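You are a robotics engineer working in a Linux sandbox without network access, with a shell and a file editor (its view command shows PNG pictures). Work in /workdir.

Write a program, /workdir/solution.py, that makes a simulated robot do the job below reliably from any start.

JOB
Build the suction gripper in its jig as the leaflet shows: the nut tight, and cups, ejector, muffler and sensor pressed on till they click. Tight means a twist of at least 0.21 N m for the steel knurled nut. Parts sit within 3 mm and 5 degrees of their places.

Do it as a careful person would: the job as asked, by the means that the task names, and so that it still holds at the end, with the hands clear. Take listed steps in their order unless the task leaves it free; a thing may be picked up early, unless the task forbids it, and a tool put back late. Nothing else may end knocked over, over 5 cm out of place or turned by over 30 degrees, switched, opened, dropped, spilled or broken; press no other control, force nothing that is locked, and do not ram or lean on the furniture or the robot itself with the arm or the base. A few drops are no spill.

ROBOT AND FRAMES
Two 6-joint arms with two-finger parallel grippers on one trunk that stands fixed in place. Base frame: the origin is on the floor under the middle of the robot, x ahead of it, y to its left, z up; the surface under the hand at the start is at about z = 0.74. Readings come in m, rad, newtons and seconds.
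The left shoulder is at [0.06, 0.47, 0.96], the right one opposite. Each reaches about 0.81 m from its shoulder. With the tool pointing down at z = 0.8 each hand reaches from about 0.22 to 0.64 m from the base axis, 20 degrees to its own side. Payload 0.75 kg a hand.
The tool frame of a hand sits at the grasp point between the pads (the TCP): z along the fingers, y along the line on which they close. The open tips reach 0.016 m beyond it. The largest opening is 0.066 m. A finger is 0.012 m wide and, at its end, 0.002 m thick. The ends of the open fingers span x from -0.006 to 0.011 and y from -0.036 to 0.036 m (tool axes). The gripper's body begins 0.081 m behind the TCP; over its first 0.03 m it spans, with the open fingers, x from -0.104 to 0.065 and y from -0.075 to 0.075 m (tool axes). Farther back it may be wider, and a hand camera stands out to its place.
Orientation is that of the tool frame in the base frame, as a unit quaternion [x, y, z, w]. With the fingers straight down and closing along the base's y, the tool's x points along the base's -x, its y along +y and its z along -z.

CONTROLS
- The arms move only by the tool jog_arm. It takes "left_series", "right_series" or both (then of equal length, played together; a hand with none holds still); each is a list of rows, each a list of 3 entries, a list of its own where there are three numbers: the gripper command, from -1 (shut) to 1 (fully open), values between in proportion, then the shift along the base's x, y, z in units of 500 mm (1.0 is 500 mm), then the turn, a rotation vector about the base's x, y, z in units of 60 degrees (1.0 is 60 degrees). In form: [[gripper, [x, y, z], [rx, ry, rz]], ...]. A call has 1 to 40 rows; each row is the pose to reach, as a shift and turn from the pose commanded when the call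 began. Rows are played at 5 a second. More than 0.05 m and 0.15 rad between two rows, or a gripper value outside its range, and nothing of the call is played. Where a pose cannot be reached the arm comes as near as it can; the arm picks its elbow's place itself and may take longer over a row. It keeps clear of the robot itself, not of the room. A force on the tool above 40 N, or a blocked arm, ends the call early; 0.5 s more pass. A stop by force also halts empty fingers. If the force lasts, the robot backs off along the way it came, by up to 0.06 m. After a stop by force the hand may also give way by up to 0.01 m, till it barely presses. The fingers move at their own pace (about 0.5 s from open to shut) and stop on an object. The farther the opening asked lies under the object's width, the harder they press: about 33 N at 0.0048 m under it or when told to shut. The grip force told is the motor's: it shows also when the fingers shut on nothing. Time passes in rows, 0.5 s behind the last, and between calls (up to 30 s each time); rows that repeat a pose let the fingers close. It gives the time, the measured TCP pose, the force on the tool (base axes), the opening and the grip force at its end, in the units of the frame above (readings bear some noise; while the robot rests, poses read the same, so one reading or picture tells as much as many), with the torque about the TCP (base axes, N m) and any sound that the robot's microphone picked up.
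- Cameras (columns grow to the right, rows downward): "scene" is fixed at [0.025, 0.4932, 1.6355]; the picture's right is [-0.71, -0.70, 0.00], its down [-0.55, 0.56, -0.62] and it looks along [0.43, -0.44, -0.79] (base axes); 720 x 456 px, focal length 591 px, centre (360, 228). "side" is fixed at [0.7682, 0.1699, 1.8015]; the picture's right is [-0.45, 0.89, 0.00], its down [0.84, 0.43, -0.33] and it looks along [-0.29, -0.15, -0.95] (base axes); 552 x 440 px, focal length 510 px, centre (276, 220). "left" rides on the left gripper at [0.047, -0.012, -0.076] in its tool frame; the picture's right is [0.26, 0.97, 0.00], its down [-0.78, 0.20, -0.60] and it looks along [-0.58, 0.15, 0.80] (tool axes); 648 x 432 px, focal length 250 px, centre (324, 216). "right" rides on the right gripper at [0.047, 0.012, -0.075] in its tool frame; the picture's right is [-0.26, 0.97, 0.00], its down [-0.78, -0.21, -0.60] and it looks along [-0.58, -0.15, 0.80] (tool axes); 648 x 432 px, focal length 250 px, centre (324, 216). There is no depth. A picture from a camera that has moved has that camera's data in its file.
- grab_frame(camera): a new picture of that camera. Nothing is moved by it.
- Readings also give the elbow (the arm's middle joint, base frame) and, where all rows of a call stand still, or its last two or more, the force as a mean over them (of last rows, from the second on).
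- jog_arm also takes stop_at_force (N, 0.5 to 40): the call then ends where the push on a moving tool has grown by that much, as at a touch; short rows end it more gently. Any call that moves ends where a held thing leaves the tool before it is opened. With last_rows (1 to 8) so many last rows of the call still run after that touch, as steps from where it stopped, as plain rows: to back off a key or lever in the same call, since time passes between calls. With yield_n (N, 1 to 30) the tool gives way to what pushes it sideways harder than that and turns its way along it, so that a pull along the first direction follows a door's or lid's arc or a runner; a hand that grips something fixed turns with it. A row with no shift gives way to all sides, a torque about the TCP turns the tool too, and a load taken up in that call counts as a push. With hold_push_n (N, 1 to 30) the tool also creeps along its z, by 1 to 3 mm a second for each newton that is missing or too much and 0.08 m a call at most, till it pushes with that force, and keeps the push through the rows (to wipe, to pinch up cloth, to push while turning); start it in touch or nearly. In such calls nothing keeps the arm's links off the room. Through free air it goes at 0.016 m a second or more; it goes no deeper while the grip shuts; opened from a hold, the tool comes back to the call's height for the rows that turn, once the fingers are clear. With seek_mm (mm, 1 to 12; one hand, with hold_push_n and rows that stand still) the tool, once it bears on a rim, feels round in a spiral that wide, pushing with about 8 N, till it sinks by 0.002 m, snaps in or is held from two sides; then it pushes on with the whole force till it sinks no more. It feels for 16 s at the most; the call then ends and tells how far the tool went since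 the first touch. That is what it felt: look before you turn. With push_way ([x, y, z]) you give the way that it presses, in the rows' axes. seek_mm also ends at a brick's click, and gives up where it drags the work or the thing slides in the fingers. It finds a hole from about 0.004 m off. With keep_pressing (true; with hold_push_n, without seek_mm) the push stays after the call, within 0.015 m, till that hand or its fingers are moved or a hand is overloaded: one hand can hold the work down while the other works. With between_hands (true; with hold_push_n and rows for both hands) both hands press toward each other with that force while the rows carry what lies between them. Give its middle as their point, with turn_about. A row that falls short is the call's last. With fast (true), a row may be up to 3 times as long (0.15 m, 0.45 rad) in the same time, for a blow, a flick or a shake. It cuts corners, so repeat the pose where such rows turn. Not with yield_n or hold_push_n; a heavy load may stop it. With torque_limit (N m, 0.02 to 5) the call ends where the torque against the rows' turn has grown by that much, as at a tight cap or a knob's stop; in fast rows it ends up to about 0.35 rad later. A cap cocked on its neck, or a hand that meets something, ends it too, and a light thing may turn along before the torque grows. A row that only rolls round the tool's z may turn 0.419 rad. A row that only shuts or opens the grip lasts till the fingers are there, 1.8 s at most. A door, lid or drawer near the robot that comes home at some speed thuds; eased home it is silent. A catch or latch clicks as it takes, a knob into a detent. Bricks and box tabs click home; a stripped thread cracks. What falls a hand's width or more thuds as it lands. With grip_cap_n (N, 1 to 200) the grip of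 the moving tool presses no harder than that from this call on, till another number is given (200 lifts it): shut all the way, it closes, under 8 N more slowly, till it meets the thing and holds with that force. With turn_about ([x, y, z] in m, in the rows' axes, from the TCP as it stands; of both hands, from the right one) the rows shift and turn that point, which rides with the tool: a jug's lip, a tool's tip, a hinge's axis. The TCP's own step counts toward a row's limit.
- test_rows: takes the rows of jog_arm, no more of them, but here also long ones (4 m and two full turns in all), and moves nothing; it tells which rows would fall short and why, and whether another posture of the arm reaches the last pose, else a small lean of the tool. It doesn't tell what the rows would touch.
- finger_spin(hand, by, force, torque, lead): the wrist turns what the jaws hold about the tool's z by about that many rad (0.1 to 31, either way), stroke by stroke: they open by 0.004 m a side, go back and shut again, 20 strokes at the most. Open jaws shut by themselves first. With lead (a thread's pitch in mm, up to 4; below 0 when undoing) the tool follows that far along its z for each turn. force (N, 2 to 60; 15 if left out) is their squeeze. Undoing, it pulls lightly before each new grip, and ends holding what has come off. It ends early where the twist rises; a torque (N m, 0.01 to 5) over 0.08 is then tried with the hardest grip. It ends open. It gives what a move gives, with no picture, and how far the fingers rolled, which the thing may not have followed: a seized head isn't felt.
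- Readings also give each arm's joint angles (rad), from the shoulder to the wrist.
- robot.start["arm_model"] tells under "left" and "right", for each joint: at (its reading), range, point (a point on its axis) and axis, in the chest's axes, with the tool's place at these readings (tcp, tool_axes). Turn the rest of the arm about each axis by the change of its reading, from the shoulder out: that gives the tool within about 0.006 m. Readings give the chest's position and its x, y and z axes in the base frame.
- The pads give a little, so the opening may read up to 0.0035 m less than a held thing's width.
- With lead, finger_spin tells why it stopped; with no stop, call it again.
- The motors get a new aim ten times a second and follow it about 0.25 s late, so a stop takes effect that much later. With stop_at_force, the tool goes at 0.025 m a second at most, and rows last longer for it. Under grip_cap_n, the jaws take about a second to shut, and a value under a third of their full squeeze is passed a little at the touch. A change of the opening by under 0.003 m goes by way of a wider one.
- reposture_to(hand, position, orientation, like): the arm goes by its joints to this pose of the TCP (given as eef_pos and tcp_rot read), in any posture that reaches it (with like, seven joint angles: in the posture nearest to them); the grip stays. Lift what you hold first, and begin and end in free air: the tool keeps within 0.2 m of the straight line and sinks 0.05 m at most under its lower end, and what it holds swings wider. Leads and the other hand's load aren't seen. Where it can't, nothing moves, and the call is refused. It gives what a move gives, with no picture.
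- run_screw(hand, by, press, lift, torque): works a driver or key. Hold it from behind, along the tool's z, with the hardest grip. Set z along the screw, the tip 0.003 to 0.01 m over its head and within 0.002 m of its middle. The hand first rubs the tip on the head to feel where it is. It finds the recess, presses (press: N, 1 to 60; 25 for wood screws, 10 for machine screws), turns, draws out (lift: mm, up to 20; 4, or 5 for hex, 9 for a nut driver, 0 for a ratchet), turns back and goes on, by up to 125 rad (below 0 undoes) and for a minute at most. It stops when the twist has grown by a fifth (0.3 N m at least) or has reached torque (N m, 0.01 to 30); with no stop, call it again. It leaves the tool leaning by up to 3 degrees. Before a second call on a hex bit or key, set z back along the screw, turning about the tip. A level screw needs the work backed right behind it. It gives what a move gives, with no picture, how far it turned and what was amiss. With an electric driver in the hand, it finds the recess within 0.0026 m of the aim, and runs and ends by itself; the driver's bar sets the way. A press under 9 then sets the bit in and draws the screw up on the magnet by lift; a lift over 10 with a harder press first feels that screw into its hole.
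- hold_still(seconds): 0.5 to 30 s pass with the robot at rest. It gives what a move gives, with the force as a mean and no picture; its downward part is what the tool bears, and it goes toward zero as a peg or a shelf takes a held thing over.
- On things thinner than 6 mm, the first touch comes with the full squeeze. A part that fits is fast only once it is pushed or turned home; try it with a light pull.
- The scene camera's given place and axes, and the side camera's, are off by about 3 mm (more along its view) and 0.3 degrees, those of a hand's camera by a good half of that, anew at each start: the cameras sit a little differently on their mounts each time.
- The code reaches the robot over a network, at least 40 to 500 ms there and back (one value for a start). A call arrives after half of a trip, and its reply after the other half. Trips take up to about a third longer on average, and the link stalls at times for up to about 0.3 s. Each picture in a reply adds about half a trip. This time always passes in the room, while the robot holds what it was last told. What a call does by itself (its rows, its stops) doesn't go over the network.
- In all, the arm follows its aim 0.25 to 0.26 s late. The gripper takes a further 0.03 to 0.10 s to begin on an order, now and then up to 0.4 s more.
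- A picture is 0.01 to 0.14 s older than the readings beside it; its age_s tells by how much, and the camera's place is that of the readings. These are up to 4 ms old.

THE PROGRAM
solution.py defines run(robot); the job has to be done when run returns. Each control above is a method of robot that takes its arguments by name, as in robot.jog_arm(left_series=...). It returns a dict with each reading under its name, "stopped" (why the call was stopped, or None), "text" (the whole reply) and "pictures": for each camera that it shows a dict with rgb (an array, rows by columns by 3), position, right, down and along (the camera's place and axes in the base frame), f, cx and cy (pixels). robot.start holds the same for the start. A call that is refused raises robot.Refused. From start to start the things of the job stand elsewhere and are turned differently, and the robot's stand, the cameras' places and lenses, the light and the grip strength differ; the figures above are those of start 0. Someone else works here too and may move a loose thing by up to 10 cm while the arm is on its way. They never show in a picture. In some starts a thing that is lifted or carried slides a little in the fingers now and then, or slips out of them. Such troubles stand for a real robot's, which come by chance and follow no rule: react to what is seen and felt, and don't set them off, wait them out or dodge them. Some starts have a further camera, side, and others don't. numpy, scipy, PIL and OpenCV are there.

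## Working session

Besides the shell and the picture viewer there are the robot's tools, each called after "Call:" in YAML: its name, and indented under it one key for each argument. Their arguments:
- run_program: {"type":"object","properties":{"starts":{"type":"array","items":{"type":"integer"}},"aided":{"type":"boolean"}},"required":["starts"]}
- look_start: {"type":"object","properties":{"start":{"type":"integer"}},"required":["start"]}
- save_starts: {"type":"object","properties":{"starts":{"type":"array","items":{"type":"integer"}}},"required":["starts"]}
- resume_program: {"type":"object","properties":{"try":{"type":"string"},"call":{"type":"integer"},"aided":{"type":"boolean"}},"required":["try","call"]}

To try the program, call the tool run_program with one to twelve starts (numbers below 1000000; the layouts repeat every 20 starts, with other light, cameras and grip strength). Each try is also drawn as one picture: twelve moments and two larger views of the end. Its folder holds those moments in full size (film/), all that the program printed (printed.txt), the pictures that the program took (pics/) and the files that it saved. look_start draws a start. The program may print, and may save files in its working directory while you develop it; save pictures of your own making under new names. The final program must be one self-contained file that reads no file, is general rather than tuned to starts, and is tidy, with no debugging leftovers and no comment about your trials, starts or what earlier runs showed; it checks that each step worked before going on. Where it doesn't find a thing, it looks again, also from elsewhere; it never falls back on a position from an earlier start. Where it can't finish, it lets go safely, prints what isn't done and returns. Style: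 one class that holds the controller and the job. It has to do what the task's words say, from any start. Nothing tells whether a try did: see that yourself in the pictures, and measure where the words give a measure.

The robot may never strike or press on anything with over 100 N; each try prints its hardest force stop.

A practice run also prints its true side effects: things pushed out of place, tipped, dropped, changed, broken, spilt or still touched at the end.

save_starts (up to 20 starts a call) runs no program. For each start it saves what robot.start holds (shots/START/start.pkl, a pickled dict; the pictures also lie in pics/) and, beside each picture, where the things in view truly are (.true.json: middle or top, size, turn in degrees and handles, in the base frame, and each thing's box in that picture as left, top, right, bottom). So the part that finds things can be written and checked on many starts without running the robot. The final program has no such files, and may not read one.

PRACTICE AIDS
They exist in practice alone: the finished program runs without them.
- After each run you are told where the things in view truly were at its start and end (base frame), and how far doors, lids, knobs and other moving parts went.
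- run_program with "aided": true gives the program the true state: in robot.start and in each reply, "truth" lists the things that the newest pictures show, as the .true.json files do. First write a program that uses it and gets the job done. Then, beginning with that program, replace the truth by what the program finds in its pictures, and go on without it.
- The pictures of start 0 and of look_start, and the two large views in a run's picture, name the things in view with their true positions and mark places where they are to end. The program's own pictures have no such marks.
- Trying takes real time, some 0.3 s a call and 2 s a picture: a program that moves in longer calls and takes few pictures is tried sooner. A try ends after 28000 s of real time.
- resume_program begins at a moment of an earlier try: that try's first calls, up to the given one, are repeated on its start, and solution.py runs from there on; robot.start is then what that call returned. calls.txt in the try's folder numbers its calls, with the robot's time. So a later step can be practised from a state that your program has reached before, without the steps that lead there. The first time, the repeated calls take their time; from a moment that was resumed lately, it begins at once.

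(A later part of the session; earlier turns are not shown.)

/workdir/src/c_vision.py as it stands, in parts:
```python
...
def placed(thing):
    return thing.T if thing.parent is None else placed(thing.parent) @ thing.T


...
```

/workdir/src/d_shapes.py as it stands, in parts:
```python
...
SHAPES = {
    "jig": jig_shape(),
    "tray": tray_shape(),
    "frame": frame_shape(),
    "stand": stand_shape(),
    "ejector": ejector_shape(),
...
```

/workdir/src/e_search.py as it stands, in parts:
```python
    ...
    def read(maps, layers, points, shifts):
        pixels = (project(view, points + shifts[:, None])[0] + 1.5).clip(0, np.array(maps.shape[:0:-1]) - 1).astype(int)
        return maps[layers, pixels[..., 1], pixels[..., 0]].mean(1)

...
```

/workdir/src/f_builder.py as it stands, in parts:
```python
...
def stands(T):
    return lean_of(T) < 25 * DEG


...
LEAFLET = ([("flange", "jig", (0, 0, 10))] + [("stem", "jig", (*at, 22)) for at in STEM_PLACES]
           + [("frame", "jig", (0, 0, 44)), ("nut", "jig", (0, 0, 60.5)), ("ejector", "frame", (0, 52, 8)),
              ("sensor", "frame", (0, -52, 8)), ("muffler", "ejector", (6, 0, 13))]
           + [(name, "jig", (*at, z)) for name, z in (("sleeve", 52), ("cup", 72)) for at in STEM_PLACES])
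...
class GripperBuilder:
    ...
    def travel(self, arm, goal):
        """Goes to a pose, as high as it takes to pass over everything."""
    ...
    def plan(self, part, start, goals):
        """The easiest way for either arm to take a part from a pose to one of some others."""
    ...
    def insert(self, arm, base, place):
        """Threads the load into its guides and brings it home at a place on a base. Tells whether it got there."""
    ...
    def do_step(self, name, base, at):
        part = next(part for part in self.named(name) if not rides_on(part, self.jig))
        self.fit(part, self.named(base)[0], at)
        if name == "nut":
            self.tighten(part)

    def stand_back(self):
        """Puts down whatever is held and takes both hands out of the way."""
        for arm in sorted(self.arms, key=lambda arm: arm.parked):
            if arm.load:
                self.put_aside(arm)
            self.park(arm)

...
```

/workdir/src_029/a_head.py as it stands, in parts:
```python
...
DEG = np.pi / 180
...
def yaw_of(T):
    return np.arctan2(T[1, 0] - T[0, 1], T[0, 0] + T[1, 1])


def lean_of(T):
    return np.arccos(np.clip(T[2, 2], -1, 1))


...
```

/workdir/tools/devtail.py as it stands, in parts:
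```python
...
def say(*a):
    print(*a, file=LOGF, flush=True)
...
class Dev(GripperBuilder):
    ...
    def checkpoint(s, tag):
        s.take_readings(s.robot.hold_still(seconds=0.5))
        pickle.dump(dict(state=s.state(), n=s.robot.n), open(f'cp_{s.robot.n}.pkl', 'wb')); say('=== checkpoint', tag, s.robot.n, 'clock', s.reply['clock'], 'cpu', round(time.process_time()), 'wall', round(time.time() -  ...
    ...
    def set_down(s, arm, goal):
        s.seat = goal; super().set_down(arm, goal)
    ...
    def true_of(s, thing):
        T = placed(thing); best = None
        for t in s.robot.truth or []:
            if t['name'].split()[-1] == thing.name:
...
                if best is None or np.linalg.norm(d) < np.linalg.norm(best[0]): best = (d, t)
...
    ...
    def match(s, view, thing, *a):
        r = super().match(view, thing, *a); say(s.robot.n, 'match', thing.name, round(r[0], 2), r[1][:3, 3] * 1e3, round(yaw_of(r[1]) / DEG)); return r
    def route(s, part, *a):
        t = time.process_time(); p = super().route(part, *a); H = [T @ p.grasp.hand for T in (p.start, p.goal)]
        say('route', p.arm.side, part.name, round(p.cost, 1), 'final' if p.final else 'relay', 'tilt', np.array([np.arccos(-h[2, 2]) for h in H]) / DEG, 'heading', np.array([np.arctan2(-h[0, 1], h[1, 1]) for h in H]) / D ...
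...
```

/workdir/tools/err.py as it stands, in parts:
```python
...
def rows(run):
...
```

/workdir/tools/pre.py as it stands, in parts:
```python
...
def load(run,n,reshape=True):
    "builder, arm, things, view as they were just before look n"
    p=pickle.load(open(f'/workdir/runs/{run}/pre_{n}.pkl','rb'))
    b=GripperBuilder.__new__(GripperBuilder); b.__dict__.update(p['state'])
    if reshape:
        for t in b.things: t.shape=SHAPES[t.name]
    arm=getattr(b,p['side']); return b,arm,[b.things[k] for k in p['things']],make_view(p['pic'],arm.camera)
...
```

```bash
cd /workdir; sed -n 760,1000p src/f_builder.py; cat tools/devtail.py tools/build.py exp5.py exp6.py
```

```text
        self.glide(arm, over(5 * MM), 0.005)
        self.look(arm, *guides, part)
        holes = moved(part.T, how.holes)
        self.settle(arm, over(5 * MM), holes, 1.3 * MM, 3.5 * MM)
        self.bear(arm, self.short_step(arm, over(-3 * MM), holes, 2 * MM), 0.6 * how.force)
        short = (seat()[:3, 3] - placed(part)[:3, 3]) @ outward
        if self.height_of(part, seat()) > entry - 1 * MM and short > 0.5 * MM:
            self.bear(arm, self.sinking(arm, 5 * MM), 0.3 * how.force)

    def insert(self, arm, base, place):
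        """Threads the load into its guides and brings it home at a place on a base. Tells whether it got there."""
        part, guides = arm.load, [] if base is self.jig else [base]
        how = HANDLING[part.name]

        def seat():
            return placed(base) @ place

        entry = how.entries[0]
        self.travel(arm, backed_off(shifted(seat(), entry * UP) @ inverse(part.T), 0.04))
        self.look(arm, *guides, part)
        self.clicked = False
        height = self.height_of(part, seat())
        for attempt in range(4 if part.name == "flange" else 8):
            if not self.can_reach(arm, shifted(seat(), entry * UP) @ inverse(part.T)):
                break
            self.land(arm, guides, seat, entry, attempt)
            self.work_down(arm, seat(), int(self.height_of(part, seat()) > entry - 1.2 * MM))
            self.look(arm, *guides, part)
            height = self.height_of(part, seat())
            if part.name not in CLICKING:
                if height < how.slack and lean_of(placed(part)) < 6 * DEG:
                    return True
            elif self.clicked or (height < entry - 3 * MM and self.press(arm)):
                return True
            entry = how.entries[how.entries > height - 4 * MM].min(initial=how.entries[0])
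        self.glide(arm, shifted(arm.hand.T, (how.entries[0] + 0.01 - height) * UP), 0.005)
        return False

    def press(self, arm):
        """Pushes the load straight down, harder and harder. Tells whether it clicked."""
        for force in range(5, 21, 3):
            if self.clicked or not self.bear(arm, self.sinking(arm, 1 * MM), force):
                break
        return self.clicked

    def read_boss(self, arm):
        """Holds the flange up to the other hand's camera to see how its boss, hidden from above, is turned."""
        flange, viewer = arm.load, self.other(arm)
        spot = np.array([0.47, 0.08 * arm.shoulder[1], TABLE + 0.16])
        heading = self.heading_to(viewer, spot)
        axes = hand_pose(spot, heading, 34 * DEG)[:3, :3]
        eye = spot - 0.2 * np.array([np.cos(heading), np.sin(heading), 0.12])
        yaws, merits = np.arange(0, 90, 2) * DEG, 0
        for turn in np.array([0, 20, 40]) * DEG * -np.sign(arm.shoulder[1]):
            self.travel(arm, upright(spot, self.heading_to(arm, spot) + turn) @ inverse(flange.T))
            if turn == 0:
                self.travel(viewer, pose(eye - axes @ viewer.camera.T[:3, 3], axes))
            merits += boss_merits(self.picture(viewer), flange, [arm.hand, viewer.hand], yaws)
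        self.park(viewer)
        merits = merits + 0.6 * (np.roll(merits, 1) + np.roll(merits, -1))
        self.turn_over(flange, upright((0, 0, 0), yaws[merits.argmax()]))
        flange.period = np.pi / 2

    def turn_over(self, part, twin):
        """Gives a part other axes of its own, without changing where it is."""
        turn = np.kron(np.eye(2), twin[:3, :3])
        part.T, part.prior, part.cov = part.T @ twin, part.prior @ twin, turn.T @ part.cov @ turn

    def best_seat(self, arm, seats):
        """The seat that the hand can best bring its load to as it holds it now."""
        grasp = SimpleNamespace(hand=inverse(arm.load.T), jaws=arm.grasp.jaws)
        return self.easiest(arm, seats, grasp, self.obstacles(arm.load))

    def put_aside(self, arm):
        """Stands the load on a free spot of the table; failing that, lays it there as it hangs."""
        part, spots = arm.load, self.free_spots(arm.load)
        for axes in (np.eye(3), placed(part)[:3, :3]):
            goals = [self.laid(part, T[:3, :3] @ axes, T[:3, 3]) for spot in spots for T in twins(spot, 0)]
            goal = self.best_seat(arm, goals)[1]
            if goal is not None:
                return self.set_down(arm, goal)
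        raise RuntimeError(f"the {part.name} cannot be put down")

    def fetch(self, part):
        """Takes a part up. Gives the hand and the seat turned to suit it, or else makes a move toward that."""
        plan = self.route(part, twins(part.seat, part.period))
        arm, fallen = plan.arm, not stands(placed(part))
        if not self.pick(part, plan):
            raise RuntimeError(f"the {part.name} was not where it should be")
        if fallen:
            self.set_down(arm, plan.goal)
            if not stands(plan.goal):
                self.find_again(part)
            return None, None
        if part.name == "flange":
            self.read_boss(arm)
        cost, seat = self.best_seat(arm, twins(part.seat, part.period))
        if cost < (HANDOVER_COST + 6 if part.name == "flange" or not plan.final else np.inf):
            return arm, seat
        if plan.final or part.name == "flange":
            self.put_aside(arm)
        else:
            self.set_down(arm, plan.goal)
        return None, None

    def release(self, arm, base, place):
        """Lets go of the load on its seat. Tells whether it is home: it has clicked, or a picture shows it there."""
        part = arm.load
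        lean = 8 if part.name == "stem" else 2.5
        self.let_go(arm, base, place, spread([1, 1, 2.5], [lean, lean, 2 if part.period else 0.1]))
        for turn in (0, 30, -30):
            if turn:
                self.overlook(arm, placed(part)[:3, 3], turn * DEG, 25 * DEG, 0.22)
            seen = self.look(arm, part)
            off = twist_between(place, part.T)
            if part.name in CLICKING or (seen and np.linalg.norm(off[:3]) < 3 * MM and lean_of(part.T) < 5 * DEG):
                off = off * [0.5, 0.5, 0, 0, 0, 0.5] * (part.name == "frame")
                self.attach(part, base, place @ twist_pose(off), spread([0.5, 0.5, 0.1], [0.1, 0.1, 0.4]))
                return True
        return False

    def fit(self, part, base, at):
        """Puts a part on its seat, which lies at a place in the axes of another thing."""
        part.seat = placed(base) @ pose(np.array(at) * MM)
        for _ in range(14):
            try:
                arm, seat = self.fetch(part)
                if arm:
                    place = inverse(placed(base)) @ seat
                    if not self.insert(arm, base, place):
                        self.put_aside(arm)
                    elif self.release(arm, base, place):
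                        return
            except RuntimeError:
                if any(arm.load for arm in self.arms):
                    raise
                self.find_again(part)
        raise RuntimeError(f"the {part.name} would not go on")

    # ------------------------------------------------------------ the nut

    def on_nut(self, arm, nut, turn):
        """The hand's pose on the nut, at a turn from the middle of its stroke."""
        point = moved(self.jig.T, [0, 0, nut.T[2, 3] + 10.5 * MM])
        return hand_pose(point, self.heading_to(arm, point) + turn, NUT_TILT)

    def swing(self, arm, nut, start, end, stepwise=False):
        """Swings the leaning hand round the nut's axis. Step by step, it gives the twists that it reads on the way."""
        path = [arm.q]
        for turn in np.linspace(start, end, int(abs(end - start) / (3 * DEG if stepwise else 0.11)) + 2)[1:]:
            path.append(joints_for(arm, self.on_nut(arm, nut, turn), path[-1][3]))
        aims = self.aims_along(arm, path)
        calls, twists = [[aim] for aim in aims[2:]] if stepwise else [aims + aims[-1:]], []
        for rows in calls:
            twists.append(self.reply[f"{arm.side}_moment"][2] if arm.sure and self.jog(arm, rows) else np.nan)
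        return np.array(twists)

    def turn_nut(self, arm, nut, reach, stepwise=False):
        """One stroke on the nut, from a turn to its opposite, with the hardest grip."""
        width = HANDLING["nut"].width
        nut.prior = pose(nut.T[2, 3] * UP)
        self.look(arm, nut)
        self.settle(arm, self.on_nut(arm, nut, reach), [GRIP_POINT], 2 * MM, 2 * MM)
        self.set_jaws(arm, 0)
        held = abs(arm.opening - width) < 4 * MM
        twists = self.swing(arm, nut, reach, -reach, stepwise) if held else None
        self.set_jaws(arm, width + 0.012)
        if not held:
            raise RuntimeError("the nut is not on its stud")
        return twists

    def nut_twist(self, arm, nut):
        """The twist that the nut withstands: what the arm reads on it beyond what it reads swinging free."""
        reach = 18 * DEG
        self.swing(arm, nut, -STROKE, reach)
        free = self.swing(arm, nut, reach, -reach, stepwise=True)
        self.swing(arm, nut, -reach, reach)
        twists = self.turn_nut(arm, nut, reach, stepwise=True) - free
        return twists[np.isfinite(twists)].max(initial=0)

    def tighten(self, nut):
        """Runs the nut down onto the frame and tightens it. No hand reaches it upright, so it leans and swings."""
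        arm, rest = self.left, nut.cov
        self.park(self.right)
        nut.cov, arm.jaws = spread([0.4, 0.4, 2], [1, 1, 0.1]), HANDLING["nut"].width + 0.012
        for stroke in range(45):
            if stroke == 0 or not arm.sure:
                self.travel(arm, backed_off(self.on_nut(arm, nut, STROKE), 0.04))
                self.look(arm, nut)
                self.glide(arm, self.on_nut(arm, nut, STROKE), 0.006)
            self.turn_nut(arm, nut, STROKE)
            if nut.T[2, 3] - NUT_HOME > (0.5 * MM if stroke < 25 else 2 * MM):
                self.swing(arm, nut, -STROKE, STROKE)
            elif self.nut_twist(arm, nut) < 1.35 * TIGHT:
                self.swing(arm, nut, -18 * DEG, STROKE)
            else:
                self.glide(arm, backed_off(arm.hand.T, 0.05), 0.012)
                return self.attach(nut, self.jig, pose(NUT_HOME * UP), rest)
        self.glide(arm, backed_off(arm.hand.T, 0.05), 0.012)
        raise RuntimeError("the nut did not come tight")

    # ------------------------------------------------------------ the whole job

    def do_step(self, name, base, at):
        part = next(part for part in self.named(name) if not rides_on(part, self.jig))
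        self.fit(part, self.named(base)[0], at)
        if name == "nut":
            self.tighten(part)

    def stand_back(self):
        """Puts down whatever is held and takes both hands out of the way."""
        for arm in sorted(self.arms, key=lambda arm: arm.parked):
            if arm.load:
                self.put_aside(arm)
            self.park(arm)

    def build(self):
        steps = list(LEAFLET)
        try:
            self.survey()
            while steps:
                self.do_step(*steps[0])
                steps.pop(0)
        except (RuntimeError, LookupError, self.robot.Refused) as trouble:
            print(f"Stopped: {trouble}. Not done: {', '.join(step[0] for step in steps)}.")
        self.stand_back()


def run(robot):
    GripperBuilder(robot).build()
import pickle, time, traceback, os
np.set_printoptions(linewidth=200, suppress=True, precision=2)
U6 = np.array([MM] * 3 + [DEG] * 3)
RESUME = None; SEED = 0; WALL = 3600; T0 = time.time()
LOGF = open('log.txt', 'w')
def say(*a):
    print(*a, file=LOGF, flush=True)
def overlay(view, edges, zoom=1.5):
    im = cv2.resize(np.clip(view.image * min(2.0, 110 / view.image.mean()), 0, 255).astype(np.uint8)[..., ::-1], None, fx=zoom, fy=zoom, interpolation=cv2.INTER_CUBIC)
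    if edges is not None and len(edges.points):
        px = edge_pixels(view, edges)[1]; m = getattr(edges, 'match', np.zeros(len(px)))
        for p, k in zip(px, m):
            cv2.circle(im, tuple(((p + 0.5) * zoom * 16 - 8).astype(int)), 8, (0, 255, 0) if k > 0.4 else (0, 0, 255), -1, cv2.LINE_AA, 4)
    return im[::-1, ::-1]
class Spy:
    def __init__(s, robot):
        s.r = robot; s.start = robot.start; s.Refused = robot.Refused; s.n = 0; s.truth = robot.start.get('truth'); s.pic = None; s.inject = None
        s.rng = np.random.default_rng(int(abs(sum(robot.start['pictures']['left']['rgb'][::37, ::41].ravel().astype(int)))) + SEED if 'pictures' in robot.start and 'left' in robot.start['pictures'] else SEED)
    def __getattr__(s, name):
        def call(**kw):
            s.n += 1; injected = False
            if time.time() - T0 > WALL: raise TimeoutError('wall')
            if name == 'jog_arm' and s.inject:
                key = [k for k in kw if k.endswith('_series')][0]; rows = kw[key]
                if s.inject(key.split('_')[0], rows):
                    k = int(s.rng.integers(2, len(rows) - 2)); injected = True
                    kw[key] = rows[:k] + [[1.0, r[1], r[2]] for r in rows[k:k + 3]]
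            try: r = getattr(s.r, name)(**kw)
            except s.Refused as e:
                say(s.n, name, 'REFUSED', e); raise
            if r.get('truth'): s.truth = r['truth']
            if injected: r = dict(r, stopped='injected', text=r['text'] + '\ninjected: left the tool')
            if name == 'grab_frame': s.pic = list(r['pictures'].values())[0]
            else:
                odd = [l for l in r['text'].split('\n') if not l.startswith(('left_', 'right_', 'chest', 'clock', 'left joints', 'right joints', 'truth', 'stops so far')) and l]
                if odd or r['stopped']: say('   #', s.n, name, r['stopped'], odd)
            return r
        return call
class Dev(GripperBuilder):
    def __init__(s, robot):
        s.moves = []; s.looks = []
        if RESUME:
            st = pickle.load(open(RESUME, 'rb')); s.__dict__.update(st['state']); s.robot = Spy(robot); s.robot.n = st['n']; s.clicked = False; s.moves = []; s.looks = []
        else: super().__init__(Spy(robot))
    def state(s): return {k: v for k, v in s.__dict__.items() if k not in ('robot', 'moves', 'looks', 'view', 'reply', 'views')} | dict(views={})
    def checkpoint(s, tag):
        s.take_readings(s.robot.hold_still(seconds=0.5))
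        pickle.dump(dict(state=s.state(), n=s.robot.n), open(f'cp_{s.robot.n}.pkl', 'wb')); say('=== checkpoint', tag, s.robot.n, 'clock', s.reply['clock'], 'cpu', round(time.process_time()), 'wall', round(time.time() - T0))
    def rec(s, kind, arm, q0, extra):
        s.moves.append((s.robot.n, kind, arm.side, q0, arm.q.copy(), arm.aim.copy(), extra, s.reply.get(arm.side + '_force'), s.reply.get(arm.side + '_moment'), arm.load.name if arm.load else None, s.reply['clock']))
    def jog(s, arm, aims, **k):
        q0, a0 = arm.q, arm.aim; ok = super().jog(arm, aims, **k); s.rec('jog', arm, q0, np.array([a0] + list(aims))); return ok
    def travel(s, arm, goal):
        super().travel(arm, goal); say(s.robot.n, 'travel', arm.side, 'tcp', arm.hand.T[:3, 3] * 1e3, 'q', arm.q, 'miss', (arm.hand.T[:3, 3] - goal[:3, 3]) * 1e3, 't', s.reply['clock'])
    def glide(s, arm, goal, *a, **k):
        d = goal[:3, 3] - arm.hand.T[:3, 3]; ok = super().glide(arm, goal, *a, **k)
        say(s.robot.n, 'glide', arm.side, 'by', d * 1e3, 'miss', (arm.hand.T[:3, 3] - goal[:3, 3]) * 1e3, 'qerr', ((arm.q - joints_for(arm, goal, arm.q[3])) * 1e3).round(0), 'F', s.reply[arm.side + '_force']); return ok
    def nudge(s, arm, goal, point):
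        m = lambda: np.r_[(moved(arm.hand.T, point) - moved(goal, point)).mean(0) * 1e3, (rotation_vector(arm.hand.T[:3, :3] @ goal[:3, :3].T) / DEG)[:3 * (len(point) > 1)]]
        a, q0 = m(), arm.q; ok = super().nudge(arm, goal, point)
        say(s.robot.n, 'nudge', a, '->', m(), 'want', ((arm.aim - s.aim_for(arm, q0)) * 1e3).round(0), 'got', ((arm.q - q0) * 1e3).round(0)); return ok
    def height_of(s, part, seat):
        s.seat = seat; return super().height_of(part, seat)
    def insert(s, arm, base, place):
        s.seat = placed(base) @ place; part = arm.load; s.tries = 0; ok = super().insert(arm, base, place)
        H = arm.hand.T; h = rot_z(np.arctan2(-H[0, 1], H[1, 1]))
        say('note insert', part.name, arm.side, ok, 'tries', s.tries, 'end', (h.T @ (placed(part)[:3, 3] - (placed(base) @ place)[:3, 3]) * 1e3).round(1), 'lean', round(lean_of(placed(part)) / DEG, 1), 'call', s.robot.n); return ok
    def land(s, arm, guides, seat, *a):
        s.seat = seat(); s.tries += 1; return super().land(arm, guides, seat, *a)
    def set_down(s, arm, goal):
        s.seat = goal; super().set_down(arm, goal)
    def release(s, arm, base, place):
        part = arm.load; ok = super().release(arm, base, place); say('note release', part.name, ok, s.last); return ok
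    def find_again(s, part):
        say('note find_again', part.name, 'call', s.robot.n, traceback.format_exc().strip().split('\n')[-1], s.true_of(part))
        if FINDCP: s.checkpoint('lost')
        super().find_again(part); say('note found', placed(part)[:3, 3] * 1e3, 'lean', round(lean_of(placed(part)) / DEG), s.true_of(part))
    def nut_twist(s, arm, nut):
        t = super().nut_twist(arm, nut); say('note twist', round(t, 2), 'height', round((nut.T[2, 3] - NUT_HOME) * 1e3, 1), 'call', s.robot.n); return t
    def swing(s, arm, nut, a, b, stepwise=False):
        t = super().swing(arm, nut, a, b, stepwise); say(s.robot.n, 'swing', round(b / DEG), t, 'F', s.reply[arm.side + '_force']); return t
    def evidence(s, view, thing, scene):
        e = super().evidence(view, thing, scene); thing.marks = e; return e
    def bear(s, arm, step, force, sway=False):
        h = lambda: (twist_between(s.seat, placed(arm.load)) / U6).round(1); a = h(); ok = super().bear(arm, step, force, sway)
        say(s.robot.n, 'bear', arm.load.name, round(force, 1), 'sway' * bool(sway), a[:3], '->', h(), 'F', s.reply[arm.side + '_force'], 'CLICK' * s.clicked); return ok
    def set_jaws(s, arm, o):
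        super().set_jaws(arm, o); say(s.robot.n, 'jaws', round(o * 1e3, 1), '->', round(arm.opening * 1e3, 1), 'force', s.reply[arm.side + '_grasp_force'])
    def calibrate_camera(s, arm):
        super().calibrate_camera(arm); say('mount', arm.side, (arm.camera.T[:3, 3] - camera_mount(arm.side)[:3, 3]) * 1e3)
    def survey(s):
        super().survey(); s.to_mine = np.eye(4); pairs = []
        for t in s.robot.start.get('truth') or []:
            c = [placed(p)[:3, 3] for p in s.named(t['name'].split()[-1])]
            if c: pairs.append((np.array(t['centre']), min(c, key=lambda p: np.hypot(*(p - t['centre'])[:2]))))
        if len(pairs) > 3:
            from scipy.optimize import least_squares
            A, B = np.array(pairs).transpose(1, 0, 2); f = lambda x: upright((x[0], x[1], 0), x[2])
            r = least_squares(lambda x: (moved(f(x), A) - B)[:, :2].ravel(), np.zeros(3), loss='cauchy', f_scale=0.01); r = least_squares(lambda x: (moved(f(x), A) - B)[:, :2].ravel(), r.x, loss='cauchy', f_scale=0.003)
            s.to_mine = f(r.x); say('to_mine', r.x * 1e3, np.median(np.abs(r.fun)) * 1e3)
    def true_of(s, thing):
        T = placed(thing); best = None
        for t in s.robot.truth or []:
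            if t['name'].split()[-1] == thing.name:
                c = moved(T, [-.006 * (thing.name == 'ejector'), 0, t['size'][2] / 2 - .01 * (thing.name == 'muffler')]); d = moved(getattr(s, 'to_mine', np.eye(4)), t['centre']) - c
                if best is None or np.linalg.norm(d) < np.linalg.norm(best[0]): best = (d, t)
        return '' if best is None else f"true {moved(getattr(s, 'to_mine', np.eye(4)), best[1]['centre']) * 1e3} yaw {best[1]['yaw'] + 90} tilt {best[1]['tilt']} d {best[0] * 1e3}"
    def look(s, arm, *things, view=None):
        view = view or s.picture(arm); T0 = arm.hand.T; pri = [t.prior for t in things]
        pre = pickle.dumps(dict(state=s.state(), side=arm.side, things=[[k for k, b in enumerate(s.things) if b is t][0] for t in things], pic=s.robot.pic)) if KEEP else None
        if pre: open(f'pre_{s.robot.n}.pkl', 'wb').write(pre)
        ok = super().look(arm, *things, view=view); e = getattr(view, 'edges', None); view.anchored = e is not None and any(b is s.jig for b in e.bodies)
        say(s.robot.n, 'look', arm.side, 'anch' if view.anchored else '', 'hand', twist_between(T0, arm.hand.T) / U6, 'sup %.2f' % support(e)[0] if e is not None and hasattr(e, 'match') else '')
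        for t, p in zip(things, pri):
            s.last = ('seen' if t.seen else 'NOT SEEN', round(getattr(t, 'marks', 0), 2), (twist_between(p, t.T) / U6).round(1))
            say('      ', t.name, 'ok' if t.seen else 'NOT SEEN', np.array([getattr(t, 'marks', 0)]), 'v%.1f' % getattr(t, 'shown', 0), 'moved', twist_between(p, t.T) / U6, 'at', placed(t)[:3, 3] * 1e3, s.true_of(t))
        s.looks.append((s.robot.n, arm.side, arm.q.copy(), arm.hand.T.copy(), view.anchored, arm.load.name if arm.load else None))
        cv2.imwrite(f'o_{s.robot.n:04d}.jpg', overlay(view, e), [1, 88]); return ok
    def match(s, view, thing, *a):
        r = super().match(view, thing, *a); say(s.robot.n, 'match', thing.name, round(r[0], 2), r[1][:3, 3] * 1e3, round(yaw_of(r[1]) / DEG)); return r
    def route(s, part, *a):
        t = time.process_time(); p = super().route(part, *a); H = [T @ p.grasp.hand for T in (p.start, p.goal)]
        say('route', p.arm.side, part.name, round(p.cost, 1), 'final' if p.final else 'relay', 'tilt', np.array([np.arccos(-h[2, 2]) for h in H]) / DEG, 'heading', np.array([np.arctan2(-h[0, 1], h[1, 1]) for h in H]) / DEG, 'to', p.goal[:3, 3] * 1e3, 'cpu', round(time.process_time() - t, 1)); return p
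    def read_boss(s, arm):
        super().read_boss(arm); say('boss yaw in jig', (yaw_of(placed(arm.load)) - yaw_of(s.jig.T)) / DEG % 90, s.true_of(arm.load))
KEEP = True; FINDCP = True
def run(robot):
    b = Dev(robot)
    try: job(b)
    except Exception: say(traceback.format_exc()); print(traceback.format_exc()[-200:])
    pickle.dump(dict(moves=b.moves, looks=b.looks), open('rec.pkl', 'wb'))
    say('end', b.robot.n, 'cpu', round(time.process_time())); print('calls', b.robot.n)
import sys,glob
src=''.join(open(f).read() for f in sorted(glob.glob('/workdir/src/[a-z]_*.py')))
if len(sys.argv)>1:
    src+='\n\n'+open('/workdir/tools/devtail.py').read()+'\n'+open(sys.argv[1]).read()
    for a in sys.argv[2:]: src+='\n'+a+'\n'
compile(src,'solution.py','exec'); open('/workdir/solution.py','w').write(src); print(len(src.splitlines()),'lines')
def job(b):
    todo=getattr(b,'todo',0)
    for t in b.things: t.shape=SHAPES[t.name]
    def step(k,f):
        if todo<=k<STOP and k not in SKIP: f(); b.todo=k+1; b.checkpoint(f'{k}')
    step(0,b.survey)
    for k,s in enumerate(LEAFLET): step(k+1,lambda:b.do_step(*s))
    b.stand_back(); print('done')
STOP=99
SKIP=()
class Skip(Exception): pass
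def job(b):
    rng=b.robot.rng; b.survey(); late=rng.random()<0.55
    if late:
        for s in LEAFLET[:6]: b.do_step(*s)
        b.checkpoint('frame on')
        steps=[LEAFLET[k] for k in rng.permutation([6,7+rng.integers(2),9,10+rng.integers(2),12+rng.integers(2),14+rng.integers(2),16+rng.integers(2)])]
    else: steps=[LEAFLET[k] for k in list(rng.permutation([0,1,2,3,4,14,10]))+[5]]
    real=b.find_again
    def lost(part):
        if not b.dropped: return real(part)
        arm=b.dropper; b.take_readings(b.robot.hold_still(seconds=2)); at=placed(part)[:3,3]; rec=dict(name=part.name,index=[k for k,t in enumerate(b.things) if t is part][0],drop=placed(part),views=[],to_mine=b.to_mine)
        b.things=[t for t in b.things if t is not part]
        def shot(arm,spot,*a):
            b.overlook(arm,spot,*a); view=b.picture(arm); pic=b.robot.pic; b.look(arm,view=view)
            rec['views'].append(dict(pic=pic,hand=arm.hand.T,cov=arm.hand.cov,camera=arm.camera.T,opening=arm.opening,truth=b.robot.truth,n=b.robot.n))
        shot(arm,at)
        known=[t for t in b.robot.truth if t['name'].split()[-1]==part.name]
        others=[placed(t)[:2,3] for t in b.named(part.name)]+b.gone.get(part.name,[])
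        known=[t for t in known if all(np.linalg.norm(moved(b.to_mine,t['centre'])[:2]-o)>0.008 for o in others)]
        if known:
            t=min(known,key=lambda t:np.linalg.norm(np.array(t['centre'])-at)); spot=moved(b.to_mine,t['centre']); rec['spot']=spot; rec['true']=t; b.gone.setdefault(part.name,[]).append(spot[:2])
        else: spot=at
        say('note dropped',part.name,'from',at*1e3,'to',spot*1e3,'tilt',t['tilt'] if known else '?','call',b.robot.n)
        for turn in (-30,30): shot(arm,spot,turn*DEG,20*DEG,0.21)
        rec['things']=b.things; rec['jig']=b.jig; pickle.dump(rec,open(f'drop_{b.robot.n}.pkl','wb'))
        raise Skip
    b.find_again=lost; b.gone={}; b.offset=np.zeros(3)
    def inject(side,rows):
        arm=getattr(b,side)
        if arm.load and rows[0][0]==-1 and len(rows)>=9 and b.travelling and rng.random()<0.6:
            b.dropped=True; b.dropper=arm; return True
    b.robot.inject=inject; travel=b.travel; b.travelling=False
    def trav(arm,goal):
        b.travelling=True
        try: travel(arm,goal)
        finally: b.travelling=False
    b.travel=trav
    def land(arm,*a):
        b.dropped=True; b.dropper=arm; part=arm.load; arm.load=None; b.set_jaws(arm,FULL_OPENING); b.leave(part,placed(part),5); raise RuntimeError('x')
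    b.land=land
    for name,base,at in steps:
        b.dropped=False
        part=next(p for p in b.named(name) if not rides_on(p,b.jig))
        if base=='ejector': base,at='frame',(6,52,21)
        try: b.fit(part,b.named(base)[0],at)
        except Skip: pass
        except RuntimeError as e:
            say('note trouble',name,e)
            if any(a.load for a in b.arms): return
    print('done')
robot_truth=[]
FINDCP=False; KEEP=False
```

```bash
cd /workdir; python3 - <<'E'
import re
s=open('tools/devtail.py').read()
old=s[s.index("    def match(s, view"):s.index("    def route(s, part")]
new='''    def match(s, view, thing, *a, **k):
        r = super().match(view, thing, *a, **k); say(s.robot.n, 'match', thing.name, [(round(m, 2), (T[:3, 3] * 1e3).round().tolist(), round(yaw_of(T) / DEG), round(lean_of(T) / DEG)) for m, T in r[:3]]); return r
    def identify(s, views, part, point):
        m, T = super().identify(views, part, point); say(s.robot.n, 'note identify', part.name, 'near', point * 1e3, round(m, 2), None if T is None else (T[:3, 3] * 1e3, round(lean_of(T) / DEG))); return m, T
    def put_aside(s, arm):
        say('note put_aside', arm.load.name, 'call', s.robot.n); return super().put_aside(arm)
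    def pick(s, part, plan):
        ok = super().pick(part, plan)
        if not ok or not stands(plan.start): say('note pick', part.name, ok, 'lean', round(lean_of(plan.start) / DEG), 'call', s.robot.n)
        return ok
'''
s=s.replace(old,new)
s=s.replace("s.seat = goal; super().set_down(arm, goal)","s.seat = goal; part = arm.load; super().set_down(arm, goal); say('note set_down', part.name, 'lean', round(lean_of(goal) / DEG), s.last, s.true_of(part), 'call', s.robot.n)")
open('tools/devtail.py','w').write(s)
E
cat tools/mock.py; cat tools/sm.sh; cat tools/lg.sh; ls runs | tail -30
```

```text
# python3 tools/mock.py cp.pkl ... : runs the dev solution.py on an ideal robot without pictures, from checkpoints
import sys,os,pickle,time
os.chdir('/tmp'); src=open('/workdir/solution.py').read(); exec(compile(src,'solution.py','exec'))
class Fake:
    class Refused(Exception): pass
    def __init__(s): s.start={}; s.clock=0
    def reply(s,text=''):
        r=dict(text=text,stopped=None,clock=s.clock)
        for a in s.b.arms:
            T=shifted(arm_pose(s.q[a.side]),a.shoulder); h=a.side
            r|={h+'_eef_pos':T[:3,3],h+'_tcp_rot':Rotation.from_matrix(T[:3,:3]).as_quat(),h+'_joint angles':np.insert(s.q[h]*JOINT_SIGNS[h],2,0),h+'_opening':s.o[h],h+'_force':[0,0,0],h+'_moment':[0,0,0.5*(a.jaws==0)],h+'_grasp_force':0}
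        return r
    def hold_still(s,**k): return s.reply()
    def reposture_to(s,**k): return s.reply()
    def jog_arm(s,**k):
        for a in s.b.arms:
            rows=k.get(a.side+'_series')
            if not rows: continue
            assert 1<=len(rows)<=40
            P=np.array([[0]*6]+[r[1]+r[2] for r in rows]); s.clock+=0.2*len(rows)+0.8
            assert np.linalg.norm(np.diff(P[:,:3],axis=0),axis=1).max()<=0.1 and all(-1<=r[0]<=1 for r in rows)
            A=arm_pose(a.aim); q=s.q[a.side]
            for row in P[1:]:
                T=pose(A[:3,3]+row[:3]*0.5,Rotation.from_rotvec(row[3:]*60*DEG).as_matrix()@A[:3,:3])
                assert np.linalg.norm(wrist_place(T))<0.606,'out of reach'
                aim=arm_joints(T,q[3]); r=aim.copy()
                for _ in range(3): r=r+aim-s.b.aim_for(a,r)-a.bias
                d=drag_of(r-aim); q=np.clip(q,r-d,r+d)
            s.q[a.side]=q; w=0
            for t in s.b.things:
                if t.name in HANDLING and np.linalg.norm(moved(placed(t),HANDLING[t.name].grip)-moved(true_pose(a,q),GRIP_POINT))<0.006 or t is a.load: w=HANDLING[t.name].width-0.001
            s.o[a.side]=max(w,(rows[-1][0]+1)/2*FULL_OPENING)
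        return s.reply('heard: snap' if s.b.pressing else '')
class Mock(Dev):
    pressing=False
    def picture(s,arm): return None
    def look(s,arm,*things,view=None):
        s.last=''
        for t in things:
            t.seen=True; t.T=t.prior
            if t.name=='nut' and t.parent is s.jig and t.cov[0,0]<0.2e-6: t.T=pose(max(NUT_HOME,t.T[2,3]-0.001)*UP)
        return True
    def press(s,*a,**k):
        s.pressing=True; r=GripperBuilder.press(s,*a,**k); s.pressing=False; return r
    def checkpoint(s,tag): say('===',tag,s.robot.n,'clock',round(s.robot.r.clock),'cpu',round(time.process_time()))
def boss_merits(view,flange,others,yaws): return np.random.rand(len(yaws))
_say=say
def say(*a):
    _say(*a)
    if str(a[0]).startswith(('route','===','note')): print(*a)
for f in sys.argv[1:]:
    RESUME=os.path.join('/workdir',f); r=Fake(); b=Mock(r); r.b=b; r.q={a.side:a.q for a in b.arms}; r.o={a.side:a.opening for a in b.arms}
    for t in b.things: t.shape=SHAPES[t.name]
    print('#####',f)
    try: job(b)
    except Exception: print(traceback.format_exc()[-900:])
#!/bin/bash
# sm.sh run... : short summary
for r in "$@"; do echo "--- $r"; grep -E "${PAT:-bear|^route|checkpoint|#|match|NOT SEEN|Error|note}" /workdir/runs/$r/log.txt | sed -E 's/ +/ /g; s/\[ /[/g; s/ ?\]/]/g' | cut -c1-${W:-140} | tail -n +${FROM:-1}; done
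#!/bin/bash
# lg.sh run from to [width] : log lines between call numbers
awk -v a=$2 -v b=$3 '{ if ($1 ~ /^[0-9]+$/) n=$1; if (n>=a && n<=b) print }' /workdir/runs/$1/log.txt | grep -vE "^ +(File|~|\^|if todo|step|try:|self\.|s\.|say|if )|^Traceback|\^\^\^" | sed -E 's/ +/ /g; s/\[ /[/g; s/bias.*//; s/ ?\]/]/g' | cut -c1-${4:-170}
024_start3
024_start5
024_start7
025_start12
025_start3
025_start5
025_start7
026_start3
027_start3
028_start3
029_start10
029_start11
029_start13
029_start2
029_start4
029_start6
029_start8
029_start9
030_start0
030_start1
030_start14
030_start15
030_start16
030_start17
030_start18
030_start2
030_start3
030_start5
030_start7
030_start9
```

```bash
cd /workdir; cat > exp9.py <<'E'
def job(b):
    todo=getattr(b,'todo',0); rng=b.robot.rng
    for t in b.things: t.shape=SHAPES[t.name]
    kinds=list(rng.choice(['flange','stem','frame','nut','ejector','sensor','muffler','sleeve','cup'],NDROP,replace=False,p=np.array([3,3,1,3,2,2,2,3,3])/22)) if NDROP else []
    doomed={int(rng.choice([k+1 for k,s in enumerate(LEAFLET) if s[0]==kind])) for kind in kinds}; say('note doomed',sorted(doomed)); now=[0]
    def inject(side,rows):
        arm=getattr(b,side)
        if now[0] in doomed and arm.load and rows[0][0]==-1 and len(rows)>=7 and travelling[0] and rng.random()<0.6:
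            doomed.discard(now[0]); say('note INJECT',arm.load.name,placed(arm.load)[:3,3]*1e3); return True
    b.robot.inject=inject; travelling=[False]; travel=Dev.travel
    def trav(s,arm,goal):
        travelling[0]=True
        try: travel(s,arm,goal)
        finally: travelling[0]=False
    Dev.travel=trav
    def step(k,f):
        now[0]=k
        if todo<=k<STOP and k not in SKIP: f(); b.todo=k+1; b.checkpoint(f'{k}')
    step(0,b.survey)
    for k,s in enumerate(LEAFLET): step(k+1,lambda:b.do_step(*s))
    b.stand_back(); print('done')
STOP=99
SKIP=()
NDROP=3
E
python3 tools/build.py exp9.py "WALL=4500" && python3 - <<'E'
import pickle,sys
sys.path.insert(0,'tools')
import glob
print(sorted(glob.glob('/workdir/runs/030_start0/*.pkl'))[:10])
print(sorted(glob.glob('/workdir/runs/029_start4/cp*.pkl')))
E
```

```text
2060 lines
['/workdir/runs/030_start0/drop_118.pkl', '/workdir/runs/030_start0/drop_139.pkl', '/workdir/runs/030_start0/drop_181.pkl', '/workdir/runs/030_start0/drop_221.pkl', '/workdir/runs/030_start0/drop_263.pkl', '/workdir/runs/030_start0/drop_282.pkl', '/workdir/runs/030_start0/drop_58.pkl', '/workdir/runs/030_start0/drop_78.pkl', '/workdir/runs/030_start0/rec.pkl']
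['/workdir/runs/029_start4/cp_129.pkl', '/workdir/runs/029_start4/cp_177.pkl', '/workdir/runs/029_start4/cp_201.pkl', '/workdir/runs/029_start4/cp_225.pkl', '/workdir/runs/029_start4/cp_261.pkl', '/workdir/runs/029_start4/cp_40.pkl', '/workdir/runs/029_start4/cp_46.pkl', '/workdir/runs/029_start4/cp_497.pkl', '/workdir/runs/029_start4/cp_541.pkl', '/workdir/runs/029_start4/cp_587.pkl', '/workdir/runs/029_start4/cp_630.pkl', '/workdir/runs/029_start4/cp_677.pkl', '/workdir/runs/029_start4/cp_725.pkl', '/workdir/runs/029_start4/cp_748.pkl', '/workdir/runs/029_start4/cp_772.pkl', '/workdir/runs/029_start4/cp_816.pkl', '/workdir/runs/029_start4/cp_83.pkl', '/workdir/runs/029_start4/cp_859.pkl', '/workdir/runs/029_start4/cp_882.pkl', '/workdir/runs/029_start4/cp_905.pkl']
```

```bash
cd /workdir; sed -i 's|    for t in b.things: t.shape=SHAPES\[t.name\]|    for t in b.things: t.shape=SHAPES[t.name]; t.seat=getattr(t,"seat",None); t.mistaken=getattr(t,"mistaken",[])|' tools/mock.py; python3 tools/build.py exp9.py NDROP=0; time python3 tools/mock.py runs/029_start4/cp_40.pkl 2>&1 | cut -c1-170 | tail -70
```

```text
2060 lines
route right frame 2.7 final tilt [18.01 18.  ] heading [-4.77 -0.58] to [539.44  33.11 784.  ] cpu 0.2
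note insert frame right True tries 1 end [-2.1 -2.1 -6.9] lean 1.8 call 163
note release frame True 
=== 6 166 clock 338 cpu 8
route right nut 6.9 relay tilt [14. 14.] heading [30. 60.] to [380.  -0. 740.] cpu 1.1
note set_down nut lean 0   call 181
route left nut 2.5 final tilt [30. 30.] heading [-60.   -45.58] to [539.44  33.11 800.5 ] cpu 0.5
note insert nut left True tries 1 end [-2.2 -0.  -3.2] lean 0.5 call 190
note release nut True 
note twist 0.5 height 0.0 call 252
=== 7 253 clock 531 cpu 11
route right ejector 10.6 relay tilt [10. 10.] heading [-14.19   0.  ] to [380.  -0. 740.] cpu 1.9
note set_down ejector lean 0   call 269
route left ejector 4.5 final tilt [26. 26.] heading [-0.02 -0.58] to [539.96  85.11 792.  ] cpu 0.2
note insert ejector left True tries 1 end [-4.6  4.4 -9.8] lean 1.6 call 280
note release ejector True 
=== 8 283 clock 611 cpu 13
route right sensor 10.6 relay tilt [14.01 14.  ] heading [40.71 60.  ] to [380.  -0. 740.] cpu 1.8
note set_down sensor lean 0   call 298
route right sensor 6.1 final tilt [30. 30.] heading [60.   -0.58] to [538.92 -18.88 792.  ] cpu 1.5
note insert sensor right True tries 1 end [ -4.3  -4.9 -11.2] lean 1.8 call 308
note release sensor True 
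=== 9 311 clock 680 cpu 17
route right muffler 6.7 relay tilt [26. 26.] heading [ 4.75 60.  ] to [380.  -0. 740.] cpu 0.9
note set_down muffler lean 0   call 328
route left muffler 1.4 final tilt [30. 30.] heading [-60.   -45.58] to [545.96  85.05 805.  ] cpu 0.5
note insert muffler left True tries 1 end [-11.6  -1.4 -19.6] lean 3.0 call 339
note release muffler True 
=== 10 342 clock 762 cpu 19
route left sleeve 7.1 relay tilt [17.87 18.  ] heading [-27.15 -60.  ] to [380.  -0. 740.] cpu 1.1
note set_down sleeve lean 0   call 359
route right sleeve 2.6 final tilt [30. 30.] heading [60.02 44.42] to [569.53 -57.19 792.  ] cpu 0.6
note insert sleeve right True tries 1 end [-4.2  0.4 -7.3] lean 2.9 call 371
note release sleeve True 
=== 11 374 clock 844 cpu 21
route left sleeve 5.5 relay tilt [17.87 18.  ] heading [-27.15 -60.  ] to [380.  -0. 740.] cpu 1.1
note set_down sleeve lean 0   call 391
route right sleeve 1.0 final tilt [26. 26.] heading [60.   44.42] to [507.54 -56.57 792.  ] cpu 0.5
note insert sleeve right True tries 1 end [-3.8  0.2 -6.2] lean 2.6 call 402
note release sleeve True 
=== 12 405 clock 926 cpu 23
route left sleeve 2.4 final tilt [21.89 22.  ] heading [-12.15 -30.58] to [588.34 122.63 792.  ] cpu 0.4
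note insert sleeve left True tries 1 end [-5.1  0.2 -8.1] lean 2.0 call 417
note release sleeve True 
=== 13 420 clock 966 cpu 23
route left sleeve 0.3 final tilt [13.89 14.  ] heading [-12.15 -45.58] to [492.35 123.59 792.  ] cpu 0.3
note insert sleeve left True tries 1 end [-1.7 -0.2 -4.6] lean 1.9 call 432
note release sleeve True 
=== 14 435 clock 1004 cpu 24
route left cup 7.2 relay tilt [13.87 14.  ] heading [-27.15 -60.  ] to [380.  -0. 740.] cpu 1.1
note set_down cup lean 0   call 450
route right cup 2.6 final tilt [30. 30.] heading [60.05 44.42] to [569.53 -57.19 812.  ] cpu 0.6
note insert cup right True tries 1 end [-11.9   1.3 -21.4] lean 3.2 call 462
note release cup True 
=== 15 465 clock 1081 cpu 26
route left cup 5.6 relay tilt [13.89 14.  ] heading [-12.15 -60.  ] to [380.  -0. 740.] cpu 1.0
note set_down cup lean 0   call 482
route right cup 1.0 final tilt [26. 26.] heading [60.07 44.42] to [507.54 -56.57 812.  ] cpu 0.5
note insert cup right True tries 1 end [-11.2   0.3 -18.6] lean 2.9 call 493
note release cup True 
=== 16 496 clock 1161 cpu 28
route left cup 3.4 final tilt [21.87 22.  ] heading [-27.15 -30.58] to [588.34 122.63 812.  ] cpu 0.4
note insert cup left True tries 1 end [ -7.7   0.5 -17.6] lean 2.7 call 508
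note release cup True 
=== 17 511 clock 1201 cpu 29
route left cup 0.4 final tilt [13.91 14.  ] heading [  2.85 -45.58] to [492.35 123.59 812.  ] cpu 0.3
note insert cup left True tries 1 end [ -9.1  -0.9 -15.1] lean 2.4 call 523
note release cup True 
=== 18 526 clock 1239 cpu 29
done
real	0m30.275s
user	0m29.045s
sys	0m0.170s
```

```bash
cd /workdir; python3 tools/build.py exp9.py "WALL=4200"
```

```text
2060 lines
```

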